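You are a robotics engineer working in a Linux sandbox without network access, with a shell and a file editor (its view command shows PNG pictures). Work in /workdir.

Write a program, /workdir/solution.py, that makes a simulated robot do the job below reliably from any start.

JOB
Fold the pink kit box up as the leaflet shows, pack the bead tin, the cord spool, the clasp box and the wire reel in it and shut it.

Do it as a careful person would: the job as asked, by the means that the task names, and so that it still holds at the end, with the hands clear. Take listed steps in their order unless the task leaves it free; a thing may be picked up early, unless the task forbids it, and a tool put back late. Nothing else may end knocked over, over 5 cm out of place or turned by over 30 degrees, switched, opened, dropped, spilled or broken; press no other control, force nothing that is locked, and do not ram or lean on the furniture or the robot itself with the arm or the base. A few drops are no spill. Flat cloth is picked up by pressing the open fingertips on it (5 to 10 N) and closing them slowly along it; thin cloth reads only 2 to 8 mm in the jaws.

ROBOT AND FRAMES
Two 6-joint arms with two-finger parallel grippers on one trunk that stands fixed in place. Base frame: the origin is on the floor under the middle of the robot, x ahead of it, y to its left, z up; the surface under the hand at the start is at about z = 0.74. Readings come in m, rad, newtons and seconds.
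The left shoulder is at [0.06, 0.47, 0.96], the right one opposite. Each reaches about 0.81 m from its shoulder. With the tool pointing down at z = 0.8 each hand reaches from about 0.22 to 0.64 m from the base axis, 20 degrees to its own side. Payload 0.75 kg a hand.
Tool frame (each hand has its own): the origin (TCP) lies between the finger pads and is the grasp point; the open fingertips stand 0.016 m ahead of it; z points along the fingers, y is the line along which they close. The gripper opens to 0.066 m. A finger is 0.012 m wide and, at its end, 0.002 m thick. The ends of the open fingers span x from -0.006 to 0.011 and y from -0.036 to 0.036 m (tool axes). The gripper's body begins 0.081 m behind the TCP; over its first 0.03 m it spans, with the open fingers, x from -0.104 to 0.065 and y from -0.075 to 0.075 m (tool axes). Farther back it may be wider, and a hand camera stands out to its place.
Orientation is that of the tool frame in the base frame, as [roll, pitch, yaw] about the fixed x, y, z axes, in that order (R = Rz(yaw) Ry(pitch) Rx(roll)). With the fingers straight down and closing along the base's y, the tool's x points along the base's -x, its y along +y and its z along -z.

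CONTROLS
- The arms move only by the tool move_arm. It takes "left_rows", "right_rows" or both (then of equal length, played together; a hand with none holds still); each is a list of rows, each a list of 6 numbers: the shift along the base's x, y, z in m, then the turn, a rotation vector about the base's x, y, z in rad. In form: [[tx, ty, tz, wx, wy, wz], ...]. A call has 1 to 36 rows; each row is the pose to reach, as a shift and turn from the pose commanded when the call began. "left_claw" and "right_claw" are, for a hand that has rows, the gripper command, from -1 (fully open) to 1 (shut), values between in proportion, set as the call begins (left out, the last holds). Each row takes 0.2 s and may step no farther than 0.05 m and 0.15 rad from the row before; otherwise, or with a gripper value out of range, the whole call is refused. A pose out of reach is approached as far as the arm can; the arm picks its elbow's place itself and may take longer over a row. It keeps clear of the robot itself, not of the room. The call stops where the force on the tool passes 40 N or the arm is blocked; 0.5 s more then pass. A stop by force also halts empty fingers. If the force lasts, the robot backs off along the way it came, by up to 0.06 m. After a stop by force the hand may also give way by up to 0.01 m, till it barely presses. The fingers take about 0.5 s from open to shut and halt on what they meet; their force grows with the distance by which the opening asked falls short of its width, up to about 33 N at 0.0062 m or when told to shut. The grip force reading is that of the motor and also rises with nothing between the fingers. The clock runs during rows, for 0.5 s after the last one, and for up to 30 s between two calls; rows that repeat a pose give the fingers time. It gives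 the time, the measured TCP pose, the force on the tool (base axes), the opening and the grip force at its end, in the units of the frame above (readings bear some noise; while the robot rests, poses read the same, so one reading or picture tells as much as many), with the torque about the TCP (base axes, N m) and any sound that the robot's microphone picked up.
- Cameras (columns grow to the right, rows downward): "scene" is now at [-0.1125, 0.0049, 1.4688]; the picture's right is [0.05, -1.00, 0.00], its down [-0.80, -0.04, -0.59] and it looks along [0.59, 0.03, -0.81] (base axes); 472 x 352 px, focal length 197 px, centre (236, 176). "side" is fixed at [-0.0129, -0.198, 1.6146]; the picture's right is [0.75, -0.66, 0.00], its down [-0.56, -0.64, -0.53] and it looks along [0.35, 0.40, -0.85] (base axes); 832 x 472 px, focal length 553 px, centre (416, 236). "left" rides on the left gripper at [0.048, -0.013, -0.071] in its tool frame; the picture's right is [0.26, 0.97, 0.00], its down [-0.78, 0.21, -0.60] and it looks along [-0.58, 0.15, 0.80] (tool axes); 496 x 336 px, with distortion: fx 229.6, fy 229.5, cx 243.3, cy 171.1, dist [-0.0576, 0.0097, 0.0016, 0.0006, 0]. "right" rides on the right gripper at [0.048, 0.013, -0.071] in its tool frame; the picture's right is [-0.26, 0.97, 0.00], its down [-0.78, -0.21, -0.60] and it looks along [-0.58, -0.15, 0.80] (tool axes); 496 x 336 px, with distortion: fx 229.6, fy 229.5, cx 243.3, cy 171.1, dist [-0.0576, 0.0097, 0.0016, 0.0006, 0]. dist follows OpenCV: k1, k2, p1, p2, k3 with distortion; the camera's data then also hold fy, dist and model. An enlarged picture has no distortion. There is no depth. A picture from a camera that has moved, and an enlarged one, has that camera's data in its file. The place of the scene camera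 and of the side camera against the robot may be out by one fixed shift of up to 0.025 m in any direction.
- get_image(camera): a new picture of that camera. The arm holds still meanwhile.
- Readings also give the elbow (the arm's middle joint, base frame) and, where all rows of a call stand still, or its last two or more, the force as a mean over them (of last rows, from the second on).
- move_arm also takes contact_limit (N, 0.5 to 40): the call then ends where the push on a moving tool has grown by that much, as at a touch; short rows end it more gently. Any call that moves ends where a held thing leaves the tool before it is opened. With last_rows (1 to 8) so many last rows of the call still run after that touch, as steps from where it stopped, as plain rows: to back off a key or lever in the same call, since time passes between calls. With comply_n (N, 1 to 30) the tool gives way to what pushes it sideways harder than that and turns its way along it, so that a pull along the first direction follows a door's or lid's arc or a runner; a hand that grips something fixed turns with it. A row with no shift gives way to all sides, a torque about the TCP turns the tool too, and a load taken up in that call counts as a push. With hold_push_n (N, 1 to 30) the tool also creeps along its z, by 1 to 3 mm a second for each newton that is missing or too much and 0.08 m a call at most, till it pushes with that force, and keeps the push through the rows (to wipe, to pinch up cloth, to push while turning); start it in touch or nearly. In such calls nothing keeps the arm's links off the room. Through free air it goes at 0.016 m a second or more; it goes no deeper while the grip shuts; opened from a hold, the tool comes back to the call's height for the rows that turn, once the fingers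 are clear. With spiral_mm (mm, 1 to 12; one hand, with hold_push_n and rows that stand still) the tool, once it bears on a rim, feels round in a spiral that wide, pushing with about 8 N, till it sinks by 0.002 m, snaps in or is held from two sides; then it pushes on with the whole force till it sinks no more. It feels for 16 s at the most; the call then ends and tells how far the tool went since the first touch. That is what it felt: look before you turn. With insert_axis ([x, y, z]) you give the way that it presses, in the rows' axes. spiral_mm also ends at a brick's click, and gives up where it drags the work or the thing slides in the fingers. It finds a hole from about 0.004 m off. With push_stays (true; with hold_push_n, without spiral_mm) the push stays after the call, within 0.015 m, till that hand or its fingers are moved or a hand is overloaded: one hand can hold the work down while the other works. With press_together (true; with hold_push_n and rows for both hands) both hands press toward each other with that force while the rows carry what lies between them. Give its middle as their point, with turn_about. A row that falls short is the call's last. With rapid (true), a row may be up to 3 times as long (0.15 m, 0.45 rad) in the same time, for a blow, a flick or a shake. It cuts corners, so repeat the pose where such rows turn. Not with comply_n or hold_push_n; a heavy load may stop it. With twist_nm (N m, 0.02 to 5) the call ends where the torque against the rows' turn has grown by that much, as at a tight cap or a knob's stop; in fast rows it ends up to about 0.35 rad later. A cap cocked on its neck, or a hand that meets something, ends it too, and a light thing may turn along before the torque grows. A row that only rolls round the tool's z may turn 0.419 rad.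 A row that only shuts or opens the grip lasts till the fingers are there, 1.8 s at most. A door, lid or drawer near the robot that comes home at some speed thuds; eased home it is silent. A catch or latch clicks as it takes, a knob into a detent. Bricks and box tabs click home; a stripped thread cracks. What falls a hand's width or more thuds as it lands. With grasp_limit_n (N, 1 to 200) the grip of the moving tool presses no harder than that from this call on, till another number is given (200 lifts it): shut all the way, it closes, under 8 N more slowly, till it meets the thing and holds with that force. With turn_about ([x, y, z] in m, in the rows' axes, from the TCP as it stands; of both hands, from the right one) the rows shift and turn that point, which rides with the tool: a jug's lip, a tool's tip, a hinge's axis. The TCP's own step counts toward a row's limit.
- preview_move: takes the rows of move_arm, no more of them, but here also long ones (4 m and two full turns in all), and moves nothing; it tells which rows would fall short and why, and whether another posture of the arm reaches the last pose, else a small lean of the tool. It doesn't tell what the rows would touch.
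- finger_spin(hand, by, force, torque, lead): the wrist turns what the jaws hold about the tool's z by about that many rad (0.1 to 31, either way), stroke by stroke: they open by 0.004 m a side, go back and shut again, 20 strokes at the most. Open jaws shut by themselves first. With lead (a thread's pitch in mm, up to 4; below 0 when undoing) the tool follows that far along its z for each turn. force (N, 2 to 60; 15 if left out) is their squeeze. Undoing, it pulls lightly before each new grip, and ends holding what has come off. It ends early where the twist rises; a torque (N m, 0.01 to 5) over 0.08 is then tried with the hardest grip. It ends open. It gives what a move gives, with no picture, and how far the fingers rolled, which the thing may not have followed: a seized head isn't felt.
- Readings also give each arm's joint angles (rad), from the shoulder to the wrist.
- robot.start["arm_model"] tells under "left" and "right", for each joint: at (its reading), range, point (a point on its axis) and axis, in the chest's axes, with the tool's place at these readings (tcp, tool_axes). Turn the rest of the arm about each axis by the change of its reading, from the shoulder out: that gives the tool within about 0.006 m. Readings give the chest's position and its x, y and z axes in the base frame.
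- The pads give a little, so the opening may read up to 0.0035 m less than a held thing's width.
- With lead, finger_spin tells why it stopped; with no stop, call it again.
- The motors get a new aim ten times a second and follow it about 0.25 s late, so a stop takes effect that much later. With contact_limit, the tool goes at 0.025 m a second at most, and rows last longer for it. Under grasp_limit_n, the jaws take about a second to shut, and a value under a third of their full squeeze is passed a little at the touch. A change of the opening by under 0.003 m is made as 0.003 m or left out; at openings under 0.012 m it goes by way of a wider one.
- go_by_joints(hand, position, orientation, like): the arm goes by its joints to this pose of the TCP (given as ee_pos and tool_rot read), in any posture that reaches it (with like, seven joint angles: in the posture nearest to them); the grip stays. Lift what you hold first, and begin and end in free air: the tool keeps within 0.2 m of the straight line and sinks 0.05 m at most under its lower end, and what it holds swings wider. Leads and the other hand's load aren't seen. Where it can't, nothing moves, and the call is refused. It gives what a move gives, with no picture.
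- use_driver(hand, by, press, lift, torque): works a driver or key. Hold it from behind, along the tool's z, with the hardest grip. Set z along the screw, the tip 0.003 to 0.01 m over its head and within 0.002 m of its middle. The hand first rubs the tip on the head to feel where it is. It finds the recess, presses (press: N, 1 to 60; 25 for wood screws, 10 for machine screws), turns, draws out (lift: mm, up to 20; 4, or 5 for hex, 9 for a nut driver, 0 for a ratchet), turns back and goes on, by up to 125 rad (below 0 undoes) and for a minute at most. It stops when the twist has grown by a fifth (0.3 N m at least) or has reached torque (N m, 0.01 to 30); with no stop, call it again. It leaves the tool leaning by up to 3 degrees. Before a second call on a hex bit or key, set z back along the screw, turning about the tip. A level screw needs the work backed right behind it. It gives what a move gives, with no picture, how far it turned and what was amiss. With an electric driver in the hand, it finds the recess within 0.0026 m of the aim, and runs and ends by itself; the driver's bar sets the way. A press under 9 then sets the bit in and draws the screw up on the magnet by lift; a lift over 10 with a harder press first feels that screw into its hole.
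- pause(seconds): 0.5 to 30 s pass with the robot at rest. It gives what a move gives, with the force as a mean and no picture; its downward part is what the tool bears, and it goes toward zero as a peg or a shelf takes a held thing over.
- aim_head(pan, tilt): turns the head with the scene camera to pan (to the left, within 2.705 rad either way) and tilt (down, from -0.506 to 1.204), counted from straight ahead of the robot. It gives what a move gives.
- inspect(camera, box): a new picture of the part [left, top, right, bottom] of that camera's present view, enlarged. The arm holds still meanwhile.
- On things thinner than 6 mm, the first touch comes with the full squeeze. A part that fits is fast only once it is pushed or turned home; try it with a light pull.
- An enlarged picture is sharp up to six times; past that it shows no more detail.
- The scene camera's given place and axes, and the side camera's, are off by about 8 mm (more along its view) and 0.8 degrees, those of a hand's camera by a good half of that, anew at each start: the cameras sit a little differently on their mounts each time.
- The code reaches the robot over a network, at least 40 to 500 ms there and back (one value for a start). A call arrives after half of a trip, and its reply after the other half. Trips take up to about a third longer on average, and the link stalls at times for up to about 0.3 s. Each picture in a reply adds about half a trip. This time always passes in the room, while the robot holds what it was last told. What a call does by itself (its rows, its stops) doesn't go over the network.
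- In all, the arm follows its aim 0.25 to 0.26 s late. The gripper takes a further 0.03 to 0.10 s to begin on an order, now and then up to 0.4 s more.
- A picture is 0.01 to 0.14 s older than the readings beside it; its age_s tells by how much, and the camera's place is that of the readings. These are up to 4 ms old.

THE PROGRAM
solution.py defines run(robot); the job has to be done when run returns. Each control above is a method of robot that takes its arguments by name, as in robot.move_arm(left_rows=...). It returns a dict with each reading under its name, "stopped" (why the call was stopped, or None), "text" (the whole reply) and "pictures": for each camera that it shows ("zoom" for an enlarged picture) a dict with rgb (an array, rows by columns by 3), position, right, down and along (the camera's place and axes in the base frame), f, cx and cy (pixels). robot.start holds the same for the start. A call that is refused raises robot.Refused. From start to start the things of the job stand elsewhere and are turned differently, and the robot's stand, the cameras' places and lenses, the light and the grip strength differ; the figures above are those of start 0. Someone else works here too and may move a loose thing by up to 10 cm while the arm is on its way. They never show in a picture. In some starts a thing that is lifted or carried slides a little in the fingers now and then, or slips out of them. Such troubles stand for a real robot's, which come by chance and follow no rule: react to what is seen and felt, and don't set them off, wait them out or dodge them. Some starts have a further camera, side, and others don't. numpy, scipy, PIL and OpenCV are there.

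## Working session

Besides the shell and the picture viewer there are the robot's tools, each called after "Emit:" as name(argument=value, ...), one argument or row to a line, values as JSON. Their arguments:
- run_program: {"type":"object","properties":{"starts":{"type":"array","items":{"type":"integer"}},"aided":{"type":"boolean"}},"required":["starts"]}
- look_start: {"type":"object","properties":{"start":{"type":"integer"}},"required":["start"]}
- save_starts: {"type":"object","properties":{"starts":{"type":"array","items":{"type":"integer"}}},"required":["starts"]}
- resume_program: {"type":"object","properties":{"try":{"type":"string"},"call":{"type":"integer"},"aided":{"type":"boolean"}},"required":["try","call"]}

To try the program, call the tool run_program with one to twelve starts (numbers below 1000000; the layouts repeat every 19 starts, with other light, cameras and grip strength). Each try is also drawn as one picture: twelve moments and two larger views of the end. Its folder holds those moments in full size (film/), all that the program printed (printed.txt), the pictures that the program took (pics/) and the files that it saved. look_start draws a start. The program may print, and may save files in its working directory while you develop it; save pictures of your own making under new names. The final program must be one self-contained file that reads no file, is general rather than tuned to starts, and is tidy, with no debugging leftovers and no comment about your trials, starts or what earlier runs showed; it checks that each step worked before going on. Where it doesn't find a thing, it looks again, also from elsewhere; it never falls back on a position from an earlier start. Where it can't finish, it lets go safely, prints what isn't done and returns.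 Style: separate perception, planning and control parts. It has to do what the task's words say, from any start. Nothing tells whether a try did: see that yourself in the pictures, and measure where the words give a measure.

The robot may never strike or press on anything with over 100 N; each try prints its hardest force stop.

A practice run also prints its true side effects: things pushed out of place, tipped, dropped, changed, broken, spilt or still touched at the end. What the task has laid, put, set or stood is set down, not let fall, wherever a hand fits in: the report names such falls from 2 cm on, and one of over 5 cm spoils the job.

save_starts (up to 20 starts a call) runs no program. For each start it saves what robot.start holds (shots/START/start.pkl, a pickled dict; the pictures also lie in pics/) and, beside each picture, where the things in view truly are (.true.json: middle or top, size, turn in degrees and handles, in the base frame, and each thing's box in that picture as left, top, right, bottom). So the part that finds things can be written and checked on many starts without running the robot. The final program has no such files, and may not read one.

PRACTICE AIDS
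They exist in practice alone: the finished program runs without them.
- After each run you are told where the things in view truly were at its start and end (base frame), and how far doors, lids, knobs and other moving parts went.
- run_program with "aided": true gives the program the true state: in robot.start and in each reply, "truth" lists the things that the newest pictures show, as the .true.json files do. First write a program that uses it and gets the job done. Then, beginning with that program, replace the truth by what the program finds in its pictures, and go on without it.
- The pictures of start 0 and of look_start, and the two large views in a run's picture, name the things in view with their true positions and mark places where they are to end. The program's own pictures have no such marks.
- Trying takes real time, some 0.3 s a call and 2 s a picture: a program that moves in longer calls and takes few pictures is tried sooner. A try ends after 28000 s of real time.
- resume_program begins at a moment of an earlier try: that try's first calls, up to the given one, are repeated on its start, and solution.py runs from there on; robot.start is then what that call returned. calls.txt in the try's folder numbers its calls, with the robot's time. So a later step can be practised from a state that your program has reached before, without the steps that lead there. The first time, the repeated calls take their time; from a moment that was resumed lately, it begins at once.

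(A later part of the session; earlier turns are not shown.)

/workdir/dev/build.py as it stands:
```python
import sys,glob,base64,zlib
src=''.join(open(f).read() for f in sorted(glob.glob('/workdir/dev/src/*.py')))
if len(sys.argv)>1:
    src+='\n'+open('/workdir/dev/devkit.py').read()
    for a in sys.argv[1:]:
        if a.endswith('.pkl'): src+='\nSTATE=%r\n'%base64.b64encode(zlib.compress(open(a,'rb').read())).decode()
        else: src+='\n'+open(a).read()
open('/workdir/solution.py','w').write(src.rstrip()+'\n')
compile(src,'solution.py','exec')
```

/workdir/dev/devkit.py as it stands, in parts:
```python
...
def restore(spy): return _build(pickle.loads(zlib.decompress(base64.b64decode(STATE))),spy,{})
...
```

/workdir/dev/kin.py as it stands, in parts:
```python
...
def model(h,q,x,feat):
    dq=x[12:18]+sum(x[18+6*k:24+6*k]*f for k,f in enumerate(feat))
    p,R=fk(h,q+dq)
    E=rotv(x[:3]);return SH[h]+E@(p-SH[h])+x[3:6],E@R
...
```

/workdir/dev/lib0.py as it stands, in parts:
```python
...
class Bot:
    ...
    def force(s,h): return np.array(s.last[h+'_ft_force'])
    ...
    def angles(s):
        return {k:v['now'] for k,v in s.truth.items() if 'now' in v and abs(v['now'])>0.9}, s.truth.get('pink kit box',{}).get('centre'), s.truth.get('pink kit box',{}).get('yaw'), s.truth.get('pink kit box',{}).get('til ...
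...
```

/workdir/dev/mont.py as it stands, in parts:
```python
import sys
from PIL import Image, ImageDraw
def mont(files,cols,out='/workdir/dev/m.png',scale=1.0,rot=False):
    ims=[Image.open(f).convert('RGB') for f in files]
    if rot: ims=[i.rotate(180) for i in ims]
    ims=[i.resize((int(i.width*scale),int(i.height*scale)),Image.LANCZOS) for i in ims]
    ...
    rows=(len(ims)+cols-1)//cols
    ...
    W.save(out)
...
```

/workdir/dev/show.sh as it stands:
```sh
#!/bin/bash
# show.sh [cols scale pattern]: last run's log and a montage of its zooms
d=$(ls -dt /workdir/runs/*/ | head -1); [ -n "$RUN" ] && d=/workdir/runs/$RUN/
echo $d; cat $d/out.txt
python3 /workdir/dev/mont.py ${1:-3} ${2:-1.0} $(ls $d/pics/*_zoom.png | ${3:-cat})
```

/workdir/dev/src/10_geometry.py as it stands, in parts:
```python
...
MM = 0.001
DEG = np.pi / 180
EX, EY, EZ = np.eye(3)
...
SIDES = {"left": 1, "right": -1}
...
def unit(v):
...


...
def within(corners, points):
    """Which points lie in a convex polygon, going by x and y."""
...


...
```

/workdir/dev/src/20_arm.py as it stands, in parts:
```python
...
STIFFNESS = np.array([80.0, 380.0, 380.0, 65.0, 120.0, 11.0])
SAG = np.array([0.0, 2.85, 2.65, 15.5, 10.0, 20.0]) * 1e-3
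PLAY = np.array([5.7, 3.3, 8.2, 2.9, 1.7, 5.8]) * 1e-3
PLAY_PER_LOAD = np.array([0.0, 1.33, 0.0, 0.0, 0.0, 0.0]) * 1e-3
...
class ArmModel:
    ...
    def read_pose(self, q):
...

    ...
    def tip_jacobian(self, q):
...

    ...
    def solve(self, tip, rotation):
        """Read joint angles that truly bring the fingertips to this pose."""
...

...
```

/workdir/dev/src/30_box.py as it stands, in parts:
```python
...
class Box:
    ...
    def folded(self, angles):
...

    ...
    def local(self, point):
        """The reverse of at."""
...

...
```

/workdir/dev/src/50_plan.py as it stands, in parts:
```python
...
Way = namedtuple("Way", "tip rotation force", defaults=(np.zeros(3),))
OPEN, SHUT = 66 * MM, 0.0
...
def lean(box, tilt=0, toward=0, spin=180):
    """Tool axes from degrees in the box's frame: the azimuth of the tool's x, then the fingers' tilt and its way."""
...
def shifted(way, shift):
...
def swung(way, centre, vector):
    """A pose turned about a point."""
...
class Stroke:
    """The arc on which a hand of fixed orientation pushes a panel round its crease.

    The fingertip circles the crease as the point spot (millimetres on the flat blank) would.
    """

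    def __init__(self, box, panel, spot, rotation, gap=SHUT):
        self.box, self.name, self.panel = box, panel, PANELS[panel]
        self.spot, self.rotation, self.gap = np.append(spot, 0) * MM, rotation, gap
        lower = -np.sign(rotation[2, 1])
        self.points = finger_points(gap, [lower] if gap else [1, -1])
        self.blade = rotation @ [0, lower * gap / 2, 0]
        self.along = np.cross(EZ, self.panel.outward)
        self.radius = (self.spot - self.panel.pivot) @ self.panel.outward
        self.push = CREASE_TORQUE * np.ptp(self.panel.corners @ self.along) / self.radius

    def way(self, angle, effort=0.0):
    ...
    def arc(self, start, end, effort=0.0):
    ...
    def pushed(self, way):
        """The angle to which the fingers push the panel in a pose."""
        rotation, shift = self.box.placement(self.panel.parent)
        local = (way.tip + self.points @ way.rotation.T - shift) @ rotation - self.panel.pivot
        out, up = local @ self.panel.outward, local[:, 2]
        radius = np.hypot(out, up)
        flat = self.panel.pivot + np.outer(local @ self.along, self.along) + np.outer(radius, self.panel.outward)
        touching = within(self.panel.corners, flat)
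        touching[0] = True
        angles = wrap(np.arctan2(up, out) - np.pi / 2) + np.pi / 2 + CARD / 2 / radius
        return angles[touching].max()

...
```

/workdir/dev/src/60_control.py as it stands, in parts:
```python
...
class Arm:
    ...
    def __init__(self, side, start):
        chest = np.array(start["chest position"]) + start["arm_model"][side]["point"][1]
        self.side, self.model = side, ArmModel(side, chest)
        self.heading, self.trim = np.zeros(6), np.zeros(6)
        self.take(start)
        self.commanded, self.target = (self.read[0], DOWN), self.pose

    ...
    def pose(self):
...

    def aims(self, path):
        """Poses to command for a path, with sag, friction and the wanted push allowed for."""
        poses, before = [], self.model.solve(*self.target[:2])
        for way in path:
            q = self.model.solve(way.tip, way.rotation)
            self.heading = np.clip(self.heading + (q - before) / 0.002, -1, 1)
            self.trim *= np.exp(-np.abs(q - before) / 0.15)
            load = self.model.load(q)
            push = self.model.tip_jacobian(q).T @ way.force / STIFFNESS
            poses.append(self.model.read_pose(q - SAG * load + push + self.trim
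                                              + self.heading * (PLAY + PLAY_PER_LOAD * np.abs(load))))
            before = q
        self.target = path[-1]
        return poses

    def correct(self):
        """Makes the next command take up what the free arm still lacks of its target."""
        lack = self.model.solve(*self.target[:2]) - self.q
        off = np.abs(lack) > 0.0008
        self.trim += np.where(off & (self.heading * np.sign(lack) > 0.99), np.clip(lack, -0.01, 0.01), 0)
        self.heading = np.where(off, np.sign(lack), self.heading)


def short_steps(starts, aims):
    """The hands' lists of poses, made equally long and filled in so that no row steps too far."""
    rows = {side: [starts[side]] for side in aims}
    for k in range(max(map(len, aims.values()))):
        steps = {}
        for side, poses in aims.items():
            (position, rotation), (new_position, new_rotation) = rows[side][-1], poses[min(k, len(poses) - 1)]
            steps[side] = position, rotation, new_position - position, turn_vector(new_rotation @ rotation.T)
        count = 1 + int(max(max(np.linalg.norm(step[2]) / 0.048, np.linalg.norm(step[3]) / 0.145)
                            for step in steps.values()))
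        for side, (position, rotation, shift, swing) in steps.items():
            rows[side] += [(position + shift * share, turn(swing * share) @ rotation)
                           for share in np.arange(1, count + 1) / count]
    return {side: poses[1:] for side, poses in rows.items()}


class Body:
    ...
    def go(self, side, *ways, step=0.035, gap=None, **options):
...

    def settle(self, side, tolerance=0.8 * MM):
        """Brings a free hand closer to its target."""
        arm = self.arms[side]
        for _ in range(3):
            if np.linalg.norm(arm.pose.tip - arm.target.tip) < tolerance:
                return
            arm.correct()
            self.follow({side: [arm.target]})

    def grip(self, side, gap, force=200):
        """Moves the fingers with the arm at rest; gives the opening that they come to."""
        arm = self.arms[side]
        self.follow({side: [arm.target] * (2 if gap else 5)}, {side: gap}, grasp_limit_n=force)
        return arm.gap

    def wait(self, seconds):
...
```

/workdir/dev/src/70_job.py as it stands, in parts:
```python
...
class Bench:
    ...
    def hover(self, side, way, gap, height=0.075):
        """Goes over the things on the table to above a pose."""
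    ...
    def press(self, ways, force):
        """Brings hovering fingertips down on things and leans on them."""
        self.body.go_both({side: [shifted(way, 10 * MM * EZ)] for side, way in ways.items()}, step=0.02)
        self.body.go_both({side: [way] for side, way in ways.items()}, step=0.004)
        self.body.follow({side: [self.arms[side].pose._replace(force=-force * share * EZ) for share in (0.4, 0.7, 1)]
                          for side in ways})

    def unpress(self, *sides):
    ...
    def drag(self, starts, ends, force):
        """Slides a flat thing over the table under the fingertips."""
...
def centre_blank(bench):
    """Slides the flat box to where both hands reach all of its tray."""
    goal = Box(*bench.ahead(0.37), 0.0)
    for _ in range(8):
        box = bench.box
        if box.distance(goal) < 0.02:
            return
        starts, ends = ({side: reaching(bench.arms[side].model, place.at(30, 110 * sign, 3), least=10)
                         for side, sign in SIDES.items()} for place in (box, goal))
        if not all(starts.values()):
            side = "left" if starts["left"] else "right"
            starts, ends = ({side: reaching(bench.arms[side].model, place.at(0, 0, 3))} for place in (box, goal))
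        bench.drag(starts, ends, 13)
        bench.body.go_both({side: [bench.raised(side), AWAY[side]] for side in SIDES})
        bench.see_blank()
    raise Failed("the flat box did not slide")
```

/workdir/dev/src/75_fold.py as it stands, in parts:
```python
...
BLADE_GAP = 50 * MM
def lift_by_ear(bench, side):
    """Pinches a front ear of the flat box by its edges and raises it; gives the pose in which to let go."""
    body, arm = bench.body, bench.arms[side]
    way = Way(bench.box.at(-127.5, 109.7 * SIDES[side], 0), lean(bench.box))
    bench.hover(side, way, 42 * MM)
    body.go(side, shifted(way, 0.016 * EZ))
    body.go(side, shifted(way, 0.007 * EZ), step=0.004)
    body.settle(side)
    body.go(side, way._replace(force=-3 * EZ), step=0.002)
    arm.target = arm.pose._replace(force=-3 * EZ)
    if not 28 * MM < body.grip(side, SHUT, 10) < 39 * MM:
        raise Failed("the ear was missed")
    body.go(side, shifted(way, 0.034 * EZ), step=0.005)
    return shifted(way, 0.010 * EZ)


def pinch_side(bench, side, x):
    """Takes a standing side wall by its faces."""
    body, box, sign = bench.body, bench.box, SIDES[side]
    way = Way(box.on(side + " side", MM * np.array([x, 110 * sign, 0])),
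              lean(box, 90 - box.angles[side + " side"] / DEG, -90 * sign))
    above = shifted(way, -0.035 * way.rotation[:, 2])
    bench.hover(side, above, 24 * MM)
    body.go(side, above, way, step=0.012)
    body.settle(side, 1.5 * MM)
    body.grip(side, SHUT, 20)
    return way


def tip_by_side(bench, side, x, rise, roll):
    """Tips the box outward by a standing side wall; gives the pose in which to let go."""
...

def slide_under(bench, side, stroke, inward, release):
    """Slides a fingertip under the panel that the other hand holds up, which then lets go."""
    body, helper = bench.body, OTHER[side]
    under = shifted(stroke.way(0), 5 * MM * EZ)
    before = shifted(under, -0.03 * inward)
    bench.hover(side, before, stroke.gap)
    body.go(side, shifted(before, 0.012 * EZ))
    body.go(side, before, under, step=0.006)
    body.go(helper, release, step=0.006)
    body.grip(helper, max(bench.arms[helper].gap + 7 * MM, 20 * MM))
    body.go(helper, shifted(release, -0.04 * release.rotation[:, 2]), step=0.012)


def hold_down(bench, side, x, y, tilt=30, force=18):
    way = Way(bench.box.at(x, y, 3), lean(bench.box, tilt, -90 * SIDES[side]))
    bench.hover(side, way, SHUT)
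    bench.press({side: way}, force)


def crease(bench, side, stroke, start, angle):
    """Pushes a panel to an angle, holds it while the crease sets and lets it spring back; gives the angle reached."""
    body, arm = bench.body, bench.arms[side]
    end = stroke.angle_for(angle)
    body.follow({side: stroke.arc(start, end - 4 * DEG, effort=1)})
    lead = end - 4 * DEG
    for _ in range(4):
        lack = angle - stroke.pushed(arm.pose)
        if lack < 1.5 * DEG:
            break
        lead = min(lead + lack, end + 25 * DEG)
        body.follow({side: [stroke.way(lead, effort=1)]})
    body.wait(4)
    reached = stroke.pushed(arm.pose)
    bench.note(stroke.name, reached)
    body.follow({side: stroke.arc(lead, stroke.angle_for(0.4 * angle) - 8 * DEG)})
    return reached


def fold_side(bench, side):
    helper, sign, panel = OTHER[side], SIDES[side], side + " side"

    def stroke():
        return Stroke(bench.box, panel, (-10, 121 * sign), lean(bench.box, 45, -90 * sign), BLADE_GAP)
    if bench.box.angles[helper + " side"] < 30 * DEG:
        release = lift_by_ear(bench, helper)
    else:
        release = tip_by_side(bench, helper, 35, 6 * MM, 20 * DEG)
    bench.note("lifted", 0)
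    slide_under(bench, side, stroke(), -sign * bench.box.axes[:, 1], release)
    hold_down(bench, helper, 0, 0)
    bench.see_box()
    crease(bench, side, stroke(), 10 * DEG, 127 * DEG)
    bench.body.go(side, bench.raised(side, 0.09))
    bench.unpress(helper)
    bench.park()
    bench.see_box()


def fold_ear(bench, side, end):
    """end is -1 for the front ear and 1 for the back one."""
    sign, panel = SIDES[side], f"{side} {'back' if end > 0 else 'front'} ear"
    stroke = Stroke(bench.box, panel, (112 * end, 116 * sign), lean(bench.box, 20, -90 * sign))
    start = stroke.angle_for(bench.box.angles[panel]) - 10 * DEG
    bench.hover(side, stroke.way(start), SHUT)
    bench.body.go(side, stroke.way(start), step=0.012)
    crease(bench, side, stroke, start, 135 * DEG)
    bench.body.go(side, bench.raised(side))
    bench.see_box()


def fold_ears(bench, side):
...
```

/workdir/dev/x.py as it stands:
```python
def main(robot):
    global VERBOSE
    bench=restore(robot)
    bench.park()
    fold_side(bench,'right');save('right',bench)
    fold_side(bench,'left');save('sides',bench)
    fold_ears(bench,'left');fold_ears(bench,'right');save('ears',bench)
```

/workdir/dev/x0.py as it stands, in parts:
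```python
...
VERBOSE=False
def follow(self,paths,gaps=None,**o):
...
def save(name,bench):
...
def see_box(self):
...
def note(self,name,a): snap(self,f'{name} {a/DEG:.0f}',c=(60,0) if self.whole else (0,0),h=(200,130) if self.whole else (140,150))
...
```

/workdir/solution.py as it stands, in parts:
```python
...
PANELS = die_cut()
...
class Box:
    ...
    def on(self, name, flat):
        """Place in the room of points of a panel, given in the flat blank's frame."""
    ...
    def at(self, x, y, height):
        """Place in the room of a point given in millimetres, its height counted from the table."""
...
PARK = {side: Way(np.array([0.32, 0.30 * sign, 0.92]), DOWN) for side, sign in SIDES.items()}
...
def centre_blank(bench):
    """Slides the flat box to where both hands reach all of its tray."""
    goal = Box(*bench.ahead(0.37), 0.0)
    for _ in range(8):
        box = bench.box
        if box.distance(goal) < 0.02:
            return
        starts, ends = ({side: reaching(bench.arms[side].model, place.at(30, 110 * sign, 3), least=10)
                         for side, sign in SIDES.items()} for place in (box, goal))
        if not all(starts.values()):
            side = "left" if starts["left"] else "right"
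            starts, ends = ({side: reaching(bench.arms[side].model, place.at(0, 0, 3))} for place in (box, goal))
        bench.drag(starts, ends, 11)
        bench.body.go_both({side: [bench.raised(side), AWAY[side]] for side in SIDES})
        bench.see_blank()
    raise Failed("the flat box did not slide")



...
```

Emit:
resume_program(
  try="027_start7",
  call=119,
  aided=true,
)

```text
start 7: the program ran to its end; ended at 312 s after 43 calls; force stops 0; side effects: kit board was pushed out of place; picture: runs/028_start7/film.png
truly, at the start (base frame, m): pink kit box middle [0.348, 0.189, 0.741], turned -125.0 degrees; bead tin middle [0.381, -0.132, 0.759], turned -5.0 degrees; pink kit box inside top [0.349, 0.188, 0.743], turned -125.0 degrees; cord spool middle [0.302, -0.125, 0.759], turned -5.0 degrees; clasp box middle [0.294, -0.204, 0.759], turned -5.0 degrees; wire reel middle [0.374, -0.212, 0.758], turned -5.0 degrees; pink kit box right side middle [0.284, 0.099, 0.741], turned to 0.0 degrees (shut 90.0, open 0.0); pink kit box right back ear middle [0.361, 0.044, 0.741], turned to 0.0 degrees (shut 90.0, open 0.0); pink kit box back wall middle [0.425, 0.134, 0.741], turned to -0.0 degrees (shut 90.0, open 0.0); goods board middle [0.338, -0.168, 0.745], turned -5.0 degrees; pink kit box right front ear middle [0.204, 0.155, 0.741], turned to -0.0 degrees (shut 90.0, open 0.0); pink kit box front wall middle [0.27, 0.244, 0.741], turned to -0.0 degrees (shut 90.0, open 0.0); pink kit box right lid wing middle [0.443, -0.002, 0.741], turned to 0.0 degrees (shut 90.0, open 0.0); pink kit box wall top middle [0.248, 0.259, 0.741], turned to -0.0 degrees (shut 90.0, open 0.0); pink kit box lid middle [0.499, 0.081, 0.741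], turned to 0.0 degrees (shut 90.0, open 0.0); pink kit box left side middle [0.411, 0.278, 0.741], turned to 0.0 degrees (shut 90.0, open 0.0)
truly, at the end (base frame, m): pink kit box middle [0.375, 0.045, 0.742], turned -100.0 degrees; bead tin middle [0.366, -0.278, 0.759], turned -5.0 degrees; pink kit box inside top [0.377, 0.045, 0.743], turned -100.0 degrees; cord spool middle [0.287, -0.271, 0.759], turned -5.0 degrees; clasp box middle [0.28, -0.351, 0.759], turned -5.0 degrees; wire reel middle [0.36, -0.357, 0.758], turned -5.0 degrees; pink kit box right front ear middle [0.261, -0.045, 0.752], turned to 1.1 degrees (shut 90.0, open 0.0); pink kit box wall top middle [0.254, 0.066, 0.742], turned to 0.0 degrees (shut 90.0, open 0.0); pink kit box inner wall middle [0.228, 0.07, 0.742], turned to 0.1 degrees (shut 90.0, open 0.0); pink kit box front wall middle [0.281, 0.061, 0.742], turned to 0.2 degrees (shut 90.0, open 0.0); pink kit box right side middle [0.357, -0.061, 0.751], turned to 24.3 degrees (shut 90.0, open 0.0); pink kit box right back ear middle [0.45, -0.077, 0.751], turned to -0.0 degrees (shut 90.0, open 0.0); pink kit box left front ear middle [0.297, 0.17, 0.742], turned to 0.9 degrees (shut 90.0, open 0.0); pink kit box back wall middle [0.469, 0.03, 0.742], turned to -0.0 degrees (shut 90.0, open 0.0); pink kit box left side middle [0.393, 0.154, 0.742], turned to 1.3 degrees (shut 90.0, open 0.0); goods board middle [0.323, -0.314, 0.745], turned -5.0 degrees
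truly, parts that move: pink kit box right side turns from 90 (shut) to 0 (open) degrees: 0 at the start, 0 to 45.8 on the way, 24.3 at the end; pink kit box right back ear turns from 90 (shut) to 0 (open) degrees: 0 at the start, 0 to 0.1 on the way, -0 at the end; pink kit box back wall turns from 90 (shut) to 0 (open) degrees: -0 at the start, -0.1 to 0.8 on the way, -0 at the end; pink kit box right front ear turns from 90 (shut) to 0 (open) degrees: -0 at the start, -0 to 1.1 on the way, 1.1 at the end; pink kit box front wall turns from 90 (shut) to 0 (open) degrees: -0 at the start, -0 to 0.2 on the way, 0.2 at the end; pink kit box right lid wing turns from 90 (shut) to 0 (open) degrees: 0 at the start, 0 to 0 on the way, 0 at the end; pink kit box wall top turns from 90 (shut) to 0 (open) degrees: -0 at the start, -0 to -0 on the way, 0 at the end; pink kit box lid turns from 90 (shut) to 0 (open) degrees: 0 at the start, 0 to 0 on the way, 0 at the end
EXC
```

```bash
cd /workdir; dev/show.sh 4 0.75 | cut -c1-250
```

```text
/workdir/runs/028_start7/
lifted 0 [130 t256]  [0.366, 0.005, 0.764] -2.0 tilt 5 ('l', array([-128. ,  108.5,   34.2]), array([-0.4,  0.9, -3.2]), 33.3)
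box [143 t277] lfe=1 ls=3 rs=9 [0.368, 0.004, 0.746] -2.0 tilt 3
right side 130 [147 t286] lfe=1 ls=1 rs=46 [0.375, 0.041, 0.744] -10.0 tilt 1 ('l', array([ 8.6, 12.2,  6.3]), array([0.4, 1.7, 4.5]), 0.0) ('r', array([-14.5, -51. ,  42.4]), array([-3. , -5.7,  0.6]), 50.2)
box [152 t296] lfe=1 ls=1 rs=24 [0.375, 0.041, 0.742] -10.0 tilt 0
CHECKPOINT right call 152
   >> 162 stopped in row 6 (right hand): the held thing left the tool; the commanded pose is now the measured one
Traceback (most recent call last):
  File "solution.py", line 1062, in run
    try: main(Spy(robot))
         ~~~~^^^^^^^^^^^^
  File "solution.py", line 1162, in main
    fold_side(bench,'left');save('sides',bench)
    ~~~~~~~~~^^^^^^^^^^^^^^
  File "solution.py", line 984, in fold_side
    release = lift_by_ear(bench, helper)
  File "solution.py", line 912, in lift_by_ear
    body.go(side, shifted(way, 0.034 * EZ), step=0.005)
    ~~~~~~~^^^^^^^^^^^^^^^^^^^^^^^^^^^^^^^^^^^^^^^^^^^^
  File "solution.py", line 698, in go
    self.follow({side: self.route(side, ways, step)}, {side: gap}, **options)
    ~~~~~~~~~~~^^^^^^^^^^^^^^^^^^^^^^^^^^^^^^^^^^^^^^^^^^^^^^^^^^^^^^^^^^^^^^
  File "solution.py", line 1120, in follow
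    _follow(self,paths,gaps,**o)
    ~~~~~~~^^^^^^^^^^^^^^^^^^^^^
  File "solution.py", line 690, in follow
    raise Failed(f"a move was cut short: {reply['stopped'] or 'out of reach'}")
<run_path>.Failed: a move was cut short: stopped in row 6 (right hand): the held thing left the tool; the commanded pose is now the measured one
```

```bash
cd /workdir; python3 - <<'E'
p='dev/src/60_control.py';s=open(p).read()
a=s.index('        poses, before = [], self.model.solve');b=s.index('        self.target = path[-1]')
s=s[:a]+'''        poses, before = [], sum(self.drive(self.target))
        for way in path:
            q, push = self.drive(way)
            self.heading = np.clip(self.heading + (q + push - before) / 0.002, -1, 1)
            self.trim *= np.exp(-np.abs(q + push - before) / 0.15)
            load = self.model.load(q)
            poses.append(self.model.read_pose(q - SAG * load + push + self.trim
                                              + self.heading * (PLAY + PLAY_PER_LOAD * np.abs(load))))
            before = q + push
'''+s[b:]
s=s.replace('''    def aims(self, path):''','''    def drive(self, way):
        """A way point's joint angles, and how far beyond them to aim for its force."""
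        q = self.model.solve(way.tip, way.rotation)
        return q, self.model.tip_jacobian(q).T @ way.force / STIFFNESS

    def aims(self, path):''')
open(p,'w').write(s)
p='dev/src/70_job.py';s=open(p).read()
s=s.replace('''        self.body.follow({side: [self.arms[side].pose._replace(force=-force * share * EZ) for share in (0.4, 0.7, 1)]
                          for side in ways})
''','''        for shares in ((0.4, 0.7, 1), (1,)):
            for side in ways:
                arm = self.arms[side]
                arm.target = arm.pose._replace(force=arm.target.force)
            self.body.follow({side: [self.arms[side].target._replace(force=-force * share * EZ) for share in shares]
                              for side in ways})
''').replace("bench.drag(starts, ends, 13)","bench.drag(starts, ends, 11)")
open(p,'w').write(s)
p='dev/src/75_fold.py';s=open(p).read()
s=s.replace("tilt=30, force=18","tilt=30, force=20")
open(p,'w').write(s)
E
sed -i 's/    bench.park()$/    bench.park();VERBOSE=True/' dev/x.py; sed -i "s/save('right',bench)/save('right',bench);VERBOSE=False/" dev/x.py
python3 dev/build.py dev/x0.py dev/x.py runs/027_start7/ck_ready.pkl
```

```text
(no output)
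```

Emit:
resume_program(
  try="027_start7",
  call=119,
  aided=true,
)

```text
start 7: the program ran to its end; ended at 369 s after 73 calls; force stops 1, the hardest at 43 N; side effects: kit board was pushed out of place; kit box is still touched; kit box left side is still touched; picture: runs/029_start7/film.png
truly, at the start (base frame, m): pink kit box middle [0.348, 0.189, 0.741], turned -125.0 degrees; bead tin middle [0.381, -0.132, 0.759], turned -5.0 degrees; pink kit box inside top [0.349, 0.188, 0.743], turned -125.0 degrees; cord spool middle [0.302, -0.125, 0.759], turned -5.0 degrees; clasp box middle [0.294, -0.204, 0.759], turned -5.0 degrees; wire reel middle [0.374, -0.212, 0.758], turned -5.0 degrees; pink kit box right side middle [0.284, 0.099, 0.741], turned to 0.0 degrees (shut 90.0, open 0.0); pink kit box right back ear middle [0.361, 0.044, 0.741], turned to 0.0 degrees (shut 90.0, open 0.0); pink kit box back wall middle [0.425, 0.134, 0.741], turned to -0.0 degrees (shut 90.0, open 0.0); goods board middle [0.338, -0.168, 0.745], turned -5.0 degrees; pink kit box right front ear middle [0.204, 0.155, 0.741], turned to -0.0 degrees (shut 90.0, open 0.0); pink kit box front wall middle [0.27, 0.244, 0.741], turned to -0.0 degrees (shut 90.0, open 0.0); pink kit box right lid wing middle [0.443, -0.002, 0.741], turned to 0.0 degrees (shut 90.0, open 0.0); pink kit box wall top middle [0.248, 0.259, 0.741], turned to -0.0 degrees (shut 90.0, open 0.0); pink kit box lid middle [0.499, 0.081, 0.741], turned to 0.0 degrees (shut 90.0, open 0.0); pink kit box left side middle [0.411, 0.278, 0.741], turned to 0.0 degrees (shut 90.0, open 0.0)
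truly, at the end (base frame, m): pink kit box middle [0.372, 0.004, 0.741], turned -98.0 degrees; bead tin middle [0.366, -0.278, 0.759], turned -5.0 degrees; pink kit box inside top [0.374, 0.004, 0.743], turned -98.0 degrees; cord spool middle [0.287, -0.271, 0.759], turned -5.0 degrees; clasp box middle [0.28, -0.351, 0.759], turned -5.0 degrees; wire reel middle [0.36, -0.357, 0.758], turned -5.0 degrees; pink kit box left side middle [0.388, 0.113, 0.742], turned to 0.0 degrees (shut 90.0, open 0.0); pink kit box right side middle [0.359, -0.091, 0.763], turned to 66.8 degrees (shut 90.0, open 0.0); pink kit box left back ear middle [0.481, 0.1, 0.742], turned to 0.2 degrees (shut 90.0, open 0.0); pink kit box back wall middle [0.467, -0.009, 0.742], turned to 0.0 degrees (shut 90.0, open 0.0); pink kit box front wall middle [0.278, 0.017, 0.742], turned to 0.0 degrees (shut 90.0, open 0.0); pink kit box right back ear middle [0.453, -0.104, 0.763], turned to 0.1 degrees (shut 90.0, open 0.0); pink kit box left front ear middle [0.291, 0.126, 0.742], turned to 1.0 degrees (shut 90.0, open 0.0); pink kit box right front ear middle [0.263, -0.077, 0.763], turned to 0.0 degrees (shut 90.0, open 0.0); pink kit box wall top middle [0.251, 0.021, 0.742], turned to -0.0 degrees (shut 90.0, open 0.0); pink kit box inner wall middle [0.225, 0.024, 0.742], turned to -0.0 degrees (shut 90.0, open 0.0)
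truly, parts that move: pink kit box right side turns from 90 (shut) to 0 (open) degrees: 0 at the start, 0 to 131.1 on the way, 66.8 at the end; pink kit box right back ear turns from 90 (shut) to 0 (open) degrees: 0 at the start, 0 to 0.1 on the way, 0.1 at the end; pink kit box back wall turns from 90 (shut) to 0 (open) degrees: -0 at the start, -0.3 to 0.6 on the way, 0 at the end; pink kit box right front ear turns from 90 (shut) to 0 (open) degrees: -0 at the start, -0 to 0.1 on the way, 0 at the end; pink kit box front wall turns from 90 (shut) to 0 (open) degrees: -0 at the start, -0 to 0.1 on the way, 0 at the end; pink kit box right lid wing turns from 90 (shut) to 0 (open) degrees: 0 at the start, 0 to 0 on the way, 0 at the end; pink kit box wall top turns from 90 (shut) to 0 (open) degrees: -0 at the start, -0 to -0 on the way, -0 at the end; pink kit box lid turns from 90 (shut) to 0 (open) degrees: 0 at the start, 0 to 0 on the way, -0 at the end
EXC
```

```bash
cd /workdir; dev/show.sh 4 0.75 | cut -c1-250
```

```text
/workdir/runs/029_start7/
     . 121 l e[ 0.4 -1.3 -1.6] f[-3.3  3.2 -1.1]
     . 122 l e[-1.   3.  -1.5] f[-1.2  4.1  0.9]
     . 123 l e[-0.8  1.2  1.2] f[ 0.4 -1.5  0.9]
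     . 124 l e[-0.9  1.3  0.1] f[ 0.8 -2.3  2.2]
     . 125 l e[-0.8  2.1 -2.1] f[-2.9  4.5  1.3]
     . 126 l e[-0.4 -0.2 -0.7] f[-0.9  1.1 -3.2]
     . 127 l e[ 0.6 -1.8  1.7] f[ 2.2 -4.6 -2.9]
     . 128 l e[0.  0.2 0.5] f[ 0.   0.1 12. ]
     . 129 l e[ 0.3 -0.7 -0. ] f[-0.4  2.5  5.1]
     . 130 l e[-0.6 -1.2  0.6] f[-0.6  1.4 -3.7]
lifted 0 [131 t257]  [0.367, 0.007, 0.764] -1.0 tilt 5 ('l', array([-128.1,  108.5,   34.6]), array([-0.6,  1.4, -3.7]), 33.3)
     . 132 r e[0.4 1.6 0.6] f[ 0.1 -1.1  0.1]
     . 133 r e[-0.5 -0.9 -0.4] f[1.6 0.6 1.8]
     . 134 r e[-0.1 -0.3  1.3] f[-3.5 -2.6  2. ]
     . 135 r e[-1.  -0.   0.2] f[-3.2 -2.5  2.2]
     . 136 l e[-0.3 -0.5 -0.4] f[0.8 0.2 1.8]
     . 137 l e[-0.9 -0.7 -0.5] f[-0.2  0.3  1.7]
     . 138 l e[ 0.2 -1.   0.2] f[ 0.2  1.  -3. ]
     . 139 l e[-0.3 -1.   0.5] f[ 0.1  1.1 -1.7]
     . 140 l e[ 1.7  2.6 -1. ] f[-4.3  4.4  1.9]
     . 141 l e[-0.3  3.7 -1.1] f[-4.8  5.5  3.5]
     . 142 l e[2.5 0.3 4.8] f[-6.   6.4  8.4]
     . 143 l e[-0.3  2.  -4. ] f[ 3.3 -2.8 10.2]
     . 144 l e[-0.1  0.1 -0.2] f[ 2.7 -4.3 14.4]
box [145 t279] lfe=1 ls=1 rs=18 [0.368, 0.007, 0.741] -2.0 tilt 0
     . 146 r e[-0.4 -1.4 -1.7] f[-3.2 -6.7  4.9]
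     . 147 r e[-0.4 -0.7 -2.3] f[-2.1 -6.1  3.9]
right side 131 [149 t288] lfe=1 ls=1 rs=131 [0.367, 0.008, 0.741] -3.0 tilt 0 ('l', array([2.9, 3.5, 3.6]), array([ 1.5, -2.3, 16.5]), 0.0) ('r', array([-10.4, -48.7,  44.7]), array([-1.1, -6. ,  2.1]), 49.9)
     . 150 r e[-0.5  0.4 -0.3] f[0.6 1.6 1.1]
     . 151 r e[-0.3 -0.1 -1. ] f[ 0.5  1.7 -3.9]
     . 152 l e[ 0.1 -0.2 -0.6] f[ 3.4 -4.5 -2.9]
     . 153 l e[0.5 2.5 0.2] f[ 1.4 -1.5  1.1] r e[1.1 1.3 0.4] f[4.2 2.2 0.5]
box [154 t298] lfe=1 ls=1 rs=76 [0.368, 0.007, 0.742] -3.0 tilt 0
CHECKPOINT right call 154
lifted 0 [160 t307] ls=1 rs=55 [0.368, 0.008, 0.745] -3.0 tilt 1 ('r', array([  35.7, -101.3,   24.3]), array([ 4.2,  4.1, -3.2]), 1.9)
box [174 t328] lfe=1 rs=67 [0.367, 0.009, 0.741] -3.0 tilt 0
left side 132 [177 t336] lfe=1 rs=67 [0.367, 0.009, 0.741] -3.0 tilt 0 ('l', array([-17.2,  45.4,  47.8]), array([-2.5,  2.2,  2.1]), 49.9) ('r', array([-0.5, -0.4,  2.3]), array([ 2. ,  1.9, 17. ]), 0.0)
box [182 t346] lfe=1 rs=67 [0.366, 0.009, 0.742] -3.0 tilt 0
CHECKPOINT sides call 182
   >> 192 stopped in row 34 (left hand): the force on the tool passed its limit at 43 N (the readings are from after the stop); the commanded pose is now the measured one
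Traceback (most recent call last):
  File "solution.py", line 1070, in run
    try: main(Spy(robot))
         ~~~~^^^^^^^^^^^^
  File "solution.py", line 1171, in main
    fold_ears(bench,'left');fold_ears(bench,'right');save('ears',bench)
    ~~~~~~~~~^^^^^^^^^^^^^^
  File "solution.py", line 1022, in fold_ears
    fold_ear(bench, side, end)
    ~~~~~~~~^^^^^^^^^^^^^^^^^^
  File "solution.py", line 1013, in fold_ear
    crease(bench, side, stroke, start, 135 * DEG)
    ~~~~~~^^^^^^^^^^^^^^^^^^^^^^^^^^^^^^^^^^^^^^^
  File "solution.py", line 971, in crease
    body.follow({side: stroke.arc(start, end - 4 * DEG, effort=1)})
    ~~~~~~~~~~~^^^^^^^^^^^^^^^^^^^^^^^^^^^^^^^^^^^^^^^^^^^^^^^^^^^^
  File "solution.py", line 1128, in follow
    _follow(self,paths,gaps,**o)
    ~~~~~~~^^^^^^^^^^^^^^^^^^^^^
  File "solution.py", line 694, in follow
    raise Failed(f"a move was cut short: {reply['stopped'] or 'out of reach'}")
<run_path>.Failed: a move was cut short: stopped in row 34 (left hand): the force on the tool passed its limit at 43 N (the readings are from after the stop); the commanded pose is now the measured one
```

```bash
cd /workdir
python3 - <<'E'
p='dev/src/60_control.py';s=open(p).read()
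a=s.index('    def correct(self)');b=s.index('def short_steps')
s=s[:a].rstrip()+'\n\n\n'+s[b:]
s=s.replace("self.heading, self.trim = np.zeros(6), np.zeros(6)","self.heading = np.zeros(6)")
s=s.replace("            self.trim *= np.exp(-np.abs(q + push - before) / 0.15)\n","").replace(" + self.trim\n","\n")
a=s.index('    def settle(');b=s.index('    def grip(')
s=s[:a]+'''    def line_up(self, side, way):
        """Brings a free hand exactly to a pose by repeating one approach; gives the pose aimed at for that."""
        arm, aim = self.arms[side], way
        outward = unit((way.tip - arm.model.shoulder) * [1, 1, 0])
        for attempt in range(3):
            if attempt:
                aim = shifted(aim, way.tip - arm.pose.tip)
            self.go(side, shifted(aim, MM * (9 * EZ - 4 * outward + 3 * np.cross(EZ, outward))))
            self.go(side, aim, step=0.003)
            if np.linalg.norm(arm.pose.tip - way.tip) < 0.7 * MM:
                break
        return aim

'''+s[b:]
open(p,'w').write(s)
p='dev/src/75_fold.py';s=open(p).read()
s=s.replace('''    body.go(side, shifted(way, 0.016 * EZ))
    body.go(side, shifted(way, 0.007 * EZ), step=0.004)
    body.settle(side)
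    body.go(side, way._replace(force=-3 * EZ), step=0.002)
    arm.target = arm.pose._replace(force=-3 * EZ)
''','''    aim = body.line_up(side, shifted(way, 0.006 * EZ))
    body.go(side, shifted(aim, -0.007 * EZ), step=0.002)
''')
a=s.index('def pinch_side');b=s.index('def slide_under')
s=s[:a]+'''def lift_by_side(bench, side, x, rise):
    """Takes a standing side wall by its faces and raises the box's front; gives the pose in which to let go."""
    body, box, sign = bench.body, bench.box, SIDES[side]
    way = Way(box.on(side + " side", MM * np.array([x, 110 * sign, 0])),
              lean(box, 90 - box.angles[side + " side"] / DEG, -90 * sign))
    above = shifted(way, -0.035 * way.rotation[:, 2])
    bench.hover(side, above, 24 * MM)
    body.go(side, above, way, step=0.012)
    body.grip(side, SHUT, 20)

    def lifted(share):
        rolled = swung(way, box.at(x, 86.5 * sign, 0), -sign * 10 * DEG * box.axes[:, 0])
        return swung(rolled, box.at(290, 0, 0), share * rise / ((290 - x) * MM) * box.axes[:, 1])
    body.go(side, lifted(0.2), lifted(1), step=0.005)
    return lifted(0.25)


'''+s[b:]
s=s.replace("tip_by_side(bench, helper, 35, 6 * MM, 20 * DEG)","lift_by_side(bench, helper, -95, 45 * MM)")
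s=s.replace("if lack < 1.5 * DEG:","if lack < 3 * DEG:").replace("lead = min(lead + lack,","lead = min(lead + 0.7 * lack,")
open(p,'w').write(s)
E
cat > dev/x.py <<'E'
def main(robot):
    global VERBOSE
    bench=restore(robot)
    fold_side(bench,'left');save('sides',bench)
    assert bench.box.angles['left side']>1
    fold_ears(bench,'left');fold_ears(bench,'right');save('ears',bench)
E
python3 dev/build.py dev/x0.py dev/x.py runs/029_start7/ck_right.pkl
```

```text
(no output)
```

Emit:
resume_program(
  try="029_start7",
  call=154,
  aided=true,
)

```text
start 7: the program ran to its end; ended at 456 s after 83 calls; force stops 0; side effects: kit board was pushed out of place; picture: runs/030_start7/film.png
truly, at the start (base frame, m): pink kit box middle [0.348, 0.189, 0.741], turned -125.0 degrees; bead tin middle [0.381, -0.132, 0.759], turned -5.0 degrees; pink kit box inside top [0.349, 0.188, 0.743], turned -125.0 degrees; cord spool middle [0.302, -0.125, 0.759], turned -5.0 degrees; clasp box middle [0.294, -0.204, 0.759], turned -5.0 degrees; wire reel middle [0.374, -0.212, 0.758], turned -5.0 degrees; pink kit box right side middle [0.284, 0.099, 0.741], turned to 0.0 degrees (shut 90.0, open 0.0); pink kit box right back ear middle [0.361, 0.044, 0.741], turned to 0.0 degrees (shut 90.0, open 0.0); pink kit box back wall middle [0.425, 0.134, 0.741], turned to -0.0 degrees (shut 90.0, open 0.0); goods board middle [0.338, -0.168, 0.745], turned -5.0 degrees; pink kit box right front ear middle [0.204, 0.155, 0.741], turned to -0.0 degrees (shut 90.0, open 0.0); pink kit box front wall middle [0.27, 0.244, 0.741], turned to -0.0 degrees (shut 90.0, open 0.0); pink kit box right lid wing middle [0.443, -0.002, 0.741], turned to 0.0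 degrees (shut 90.0, open 0.0); pink kit box wall top middle [0.248, 0.259, 0.741], turned to -0.0 degrees (shut 90.0, open 0.0); pink kit box lid middle [0.499, 0.081, 0.741], turned to 0.0 degrees (shut 90.0, open 0.0); pink kit box left side middle [0.411, 0.278, 0.741], turned to 0.0 degrees (shut 90.0, open 0.0)
truly, at the end (base frame, m): pink kit box middle [0.373, 0.003, 0.742], turned -94.0 degrees; bead tin middle [0.366, -0.278, 0.759], turned -5.0 degrees; pink kit box inside top [0.375, 0.002, 0.743], turned -94.0 degrees; cord spool middle [0.287, -0.271, 0.759], turned -5.0 degrees; clasp box middle [0.28, -0.351, 0.759], turned -5.0 degrees; wire reel middle [0.36, -0.357, 0.758], turned -5.0 degrees; goods board middle [0.323, -0.314, 0.745], turned -5.0 degrees; pink kit box right side middle [0.367, -0.089, 0.764], turned to 76.1 degrees (shut 90.0, open 0.0); pink kit box left side middle [0.379, 0.096, 0.764], turned to 72.0 degrees (shut 90.0, open 0.0); pink kit box left front ear middle [0.297, 0.077, 0.772], turned to 64.4 degrees (shut 90.0, open 0.0); pink kit box right front ear middle [0.291, -0.057, 0.771], turned to 71.4 degrees (shut 90.0, open 0.0); pink kit box right back ear middle [0.442, -0.07, 0.77], turned to 77.0 degrees (shut 90.0, open 0.0); pink kit box left back ear middle [0.451, 0.066, 0.772], turned to 78.1 degrees (shut 90.0, open 0.0); pink kit box right lid wing middle [0.554, -0.11, 0.742], turned to 0.3 degrees (shut 90.0, open 0.0); pink kit box front wall middle [0.278, 0.009, 0.742], turned to 0.1 degrees (shut 90.0, open 0.0); pink kit box wall top middle [0.251, 0.011, 0.742], turned to -0.0 degrees (shut 90.0, open 0.0)
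truly, parts that move: pink kit box right side turns from 90 (shut) to 0 (open) degrees: 0 at the start, 0 to 131.1 on the way, 76.1 at the end; pink kit box right back ear turns from 90 (shut) to 0 (open) degrees: 0 at the start, 0 to 134.6 on the way, 77 at the end; pink kit box back wall turns from 90 (shut) to 0 (open) degrees: -0 at the start, -0.1 to 1.3 on the way, 0 at the end; pink kit box right front ear turns from 90 (shut) to 0 (open) degrees: -0 at the start, -1.2 to 134.1 on the way, 71.4 at the end; pink kit box front wall turns from 90 (shut) to 0 (open) degrees: -0 at the start, -0 to 0.2 on the way, 0.1 at the end; pink kit box right lid wing turns from 90 (shut) to 0 (open) degrees: 0 at the start, 0 to 0.3 on the way, 0.3 at the end; pink kit box wall top turns from 90 (shut) to 0 (open) degrees: -0 at the start, -0 to -0 on the way, -0 at the end; pink kit box lid turns from 90 (shut) to 0 (open) degrees: 0 at the start, 0 to 0 on the way, -0 at the end
```

```bash
cd /workdir; dev/show.sh 4 0.75 | cut -c1-250
```

```text
/workdir/runs/030_start7/
lifted 0 [160 t308] bw=1 lfe=1 ls=1 rs=62 [0.371, 0.006, 0.77] -3.0 tilt 8 ('r', array([-89.3, -96.5,  66.7]), array([-0.6, -0.6, -3.2]), 1.9)
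box [174 t329] lfe=1 ls=13 rfe=-1 rs=66 [0.373, 0.004, 0.742] -4.0 tilt 0
left side 126 [177 t338] ls=125 rfe=-1 rs=65 [0.373, 0.003, 0.741] -4.0 tilt 0 ('l', array([-11.8,  50.3,  47.2]), array([-3.2,  7.1,  3.2]), 50.6) ('r', array([-2.5,  0. ,  2.5]), array([ 0.1,  1.1, 19. ]), 0.0)
box [182 t347] ls=72 rfe=-1 rs=65 [0.373, 0.003, 0.742] -4.0 tilt 0
CHECKPOINT sides call 182
left back ear 132 [195 t372] lbe=134 ls=81 rfe=-1 rs=65 [0.373, 0.003, 0.741] -4.0 tilt 0 ('l', array([46.7, 58.8, 44.7]), array([ 5.2, -3.8, -1.9]), 0.0) ('r', array([  0.8, -22.3,   2.3]), array([ 0.5, -0.5, 13.6]), 0.0)
box [198 t377] lbe=78 ls=71 rfe=-1 rs=65 [0.373, 0.003, 0.741] -4.0 tilt 0
left front ear 134 [204 t391] lbe=78 lfe=135 ls=84 rfe=-1 rs=65 [0.373, 0.003, 0.741] -4.0 tilt 0 ('l', array([-50.9,  58.5,  42.4]), array([-3.8,  3.2,  1.8]), 0.0) ('r', array([  0.9, -22.2,   2.3]), array([ 0.2,  0.5, 12.1]), 0.0)
box [207 t396] lbe=78 lfe=64 ls=72 rfe=-1 rs=65 [0.373, 0.003, 0.741] -4.0 tilt 0
right back ear 133 [222 t426] lbe=78 lfe=64 ls=72 rbe=134 rfe=-1 rs=75 [0.373, 0.002, 0.741] -4.0 tilt 0 ('l', array([-2.2, 19.6,  3.5]), array([ 1.6, -1.1, 12. ]), 0.0) ('r', array([ 44. , -62.8,  46.2]), array([ 4.6,  4.9, -2.2]), 0.0)
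box [225 t430] lbe=78 lfe=64 ls=72 rbe=77 rs=72 [0.373, 0.002, 0.741] -4.0 tilt 0
right front ear 132 [232 t446] lbe=78 lfe=64 ls=72 rbe=77 rfe=134 rs=92 [0.373, 0.002, 0.741] -4.0 tilt 0 ('l', array([-2.5, 20.1,  3.5]), array([ 1.2, -1.3, 12.6]), 0.0) ('r', array([-50.5, -56.3,  42.7]), array([-3.6, -2.5,  2.2]), 0.0)
box [235 t451] lbe=78 lfe=64 ls=72 rbe=77 rfe=71 rs=76 [0.373, 0.002, 0.741] -4.0 tilt 0
CHECKPOINT ears call 237
```

View /workdir/dev/m.png

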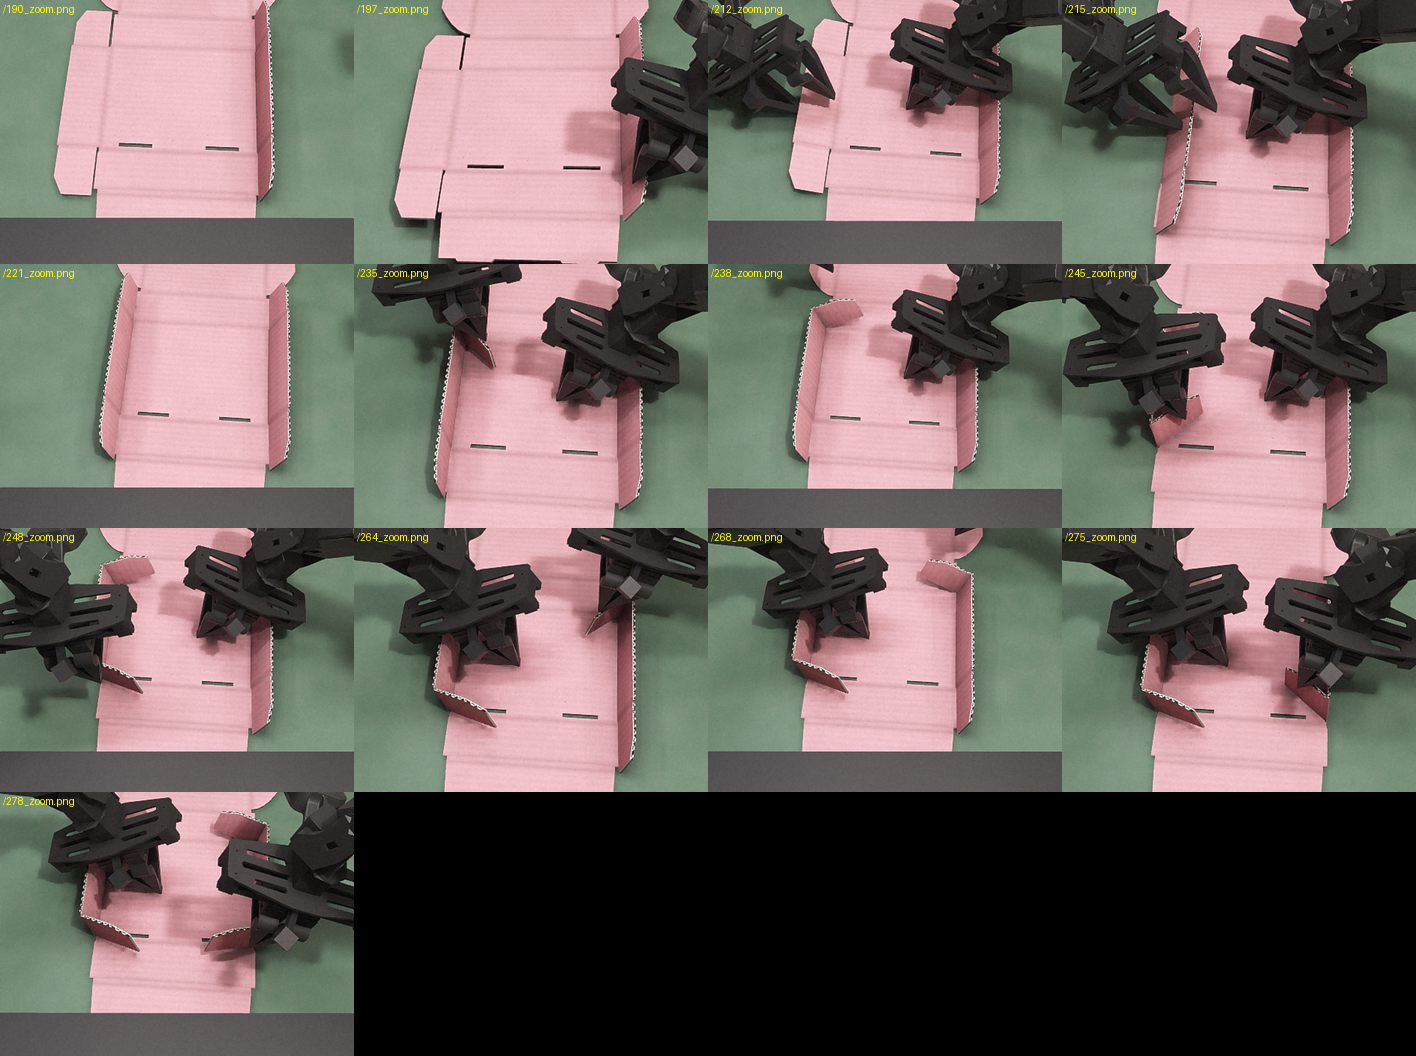

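```bash
cd /workdir; python3 - <<'E'
p='dev/src/50_plan.py';s=open(p).read()
s=s.replace('''    The fingertip circles the crease as the point spot (millimetres on the flat blank) would.
    """

    def __init__(self, box, panel, spot, rotation, gap=SHUT):
        self.box, self.name, self.panel = box, panel, PANELS[panel]''','''    The fingertip circles the crease as the point spot (millimetres on the flat blank) would.
    It bears on the panel itself, or on face, one that carries on in line with it.
    """

    def __init__(self, box, panel, spot, rotation, gap=SHUT, face=None):
        self.box, self.name, self.panel, self.face = box, panel, PANELS[panel], PANELS[face or panel]''')
s=s.replace("within(self.panel.corners, flat)","within(self.face.corners, flat)")
open(p,'w').write(s)
p='dev/src/75_fold.py';s=open(p).read()
s=s.replace("(112 * end, 116 * sign)","(112 * end, 108 * sign)")
s=s.rstrip()+'''


def raise_front(bench):
    """Folds the front wall up and gives the inner wall its first bend."""
    body = bench.body

    def stroke(panel, angles):
        return Stroke(bench.box.folded(angles), panel, (-156, -67), lean(bench.box, 45, 120, 210), BLADE_GAP,
                      "inner wall")
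    release = lift_by_side(bench, "left", -40, 26 * MM)
    bench.note("lifted", 0)
    slide_under(bench, "right", stroke("front wall", {}), bench.box.axes[:, 1], release)
    hold_down(bench, "left", 25, 22)
    bench.see_box()
    wall, top = stroke("front wall", {}), stroke("wall top", {"front wall": 92 * DEG})
    for a in (30, 60, 92):
        body.follow({"right": wall.arc((a - 27) * DEG, a * DEG, effort=1)})
        bench.note("wall", wall.pushed(bench.arms["right"].pose))
    for a in (25, 50, 75):
        body.follow({"right": top.arc((a - 25) * DEG, a * DEG, effort=1)})
        bench.note("top", top.pushed(bench.arms["right"].pose))
    body.wait(3)
    back = stroke("front wall", {})
    back.spot = bench.box.folded({"wall top": 25 * DEG}).local(bench.box.folded({"wall top": 25 * DEG}).on("wall top", top.spot)) * MM
    body.follow({"right": top.arc(75 * DEG, 25 * DEG) + back.arc(92 * DEG, 42 * DEG)})
    body.go("right", shifted(bench.arms["right"].target, -0.03 * bench.box.axes[:, 1]), PARK["right"])
    bench.see_box()


'''
open(p,'w').write(s)
E
cat > dev/x.py <<'E'
def main(robot):
    global VERBOSE
    bench=restore(robot)
    raise_front(bench);save('front',bench)
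E
python3 dev/build.py dev/x0.py dev/x.py runs/030_start7/ck_ears.pkl
```

```text
(no output)
```

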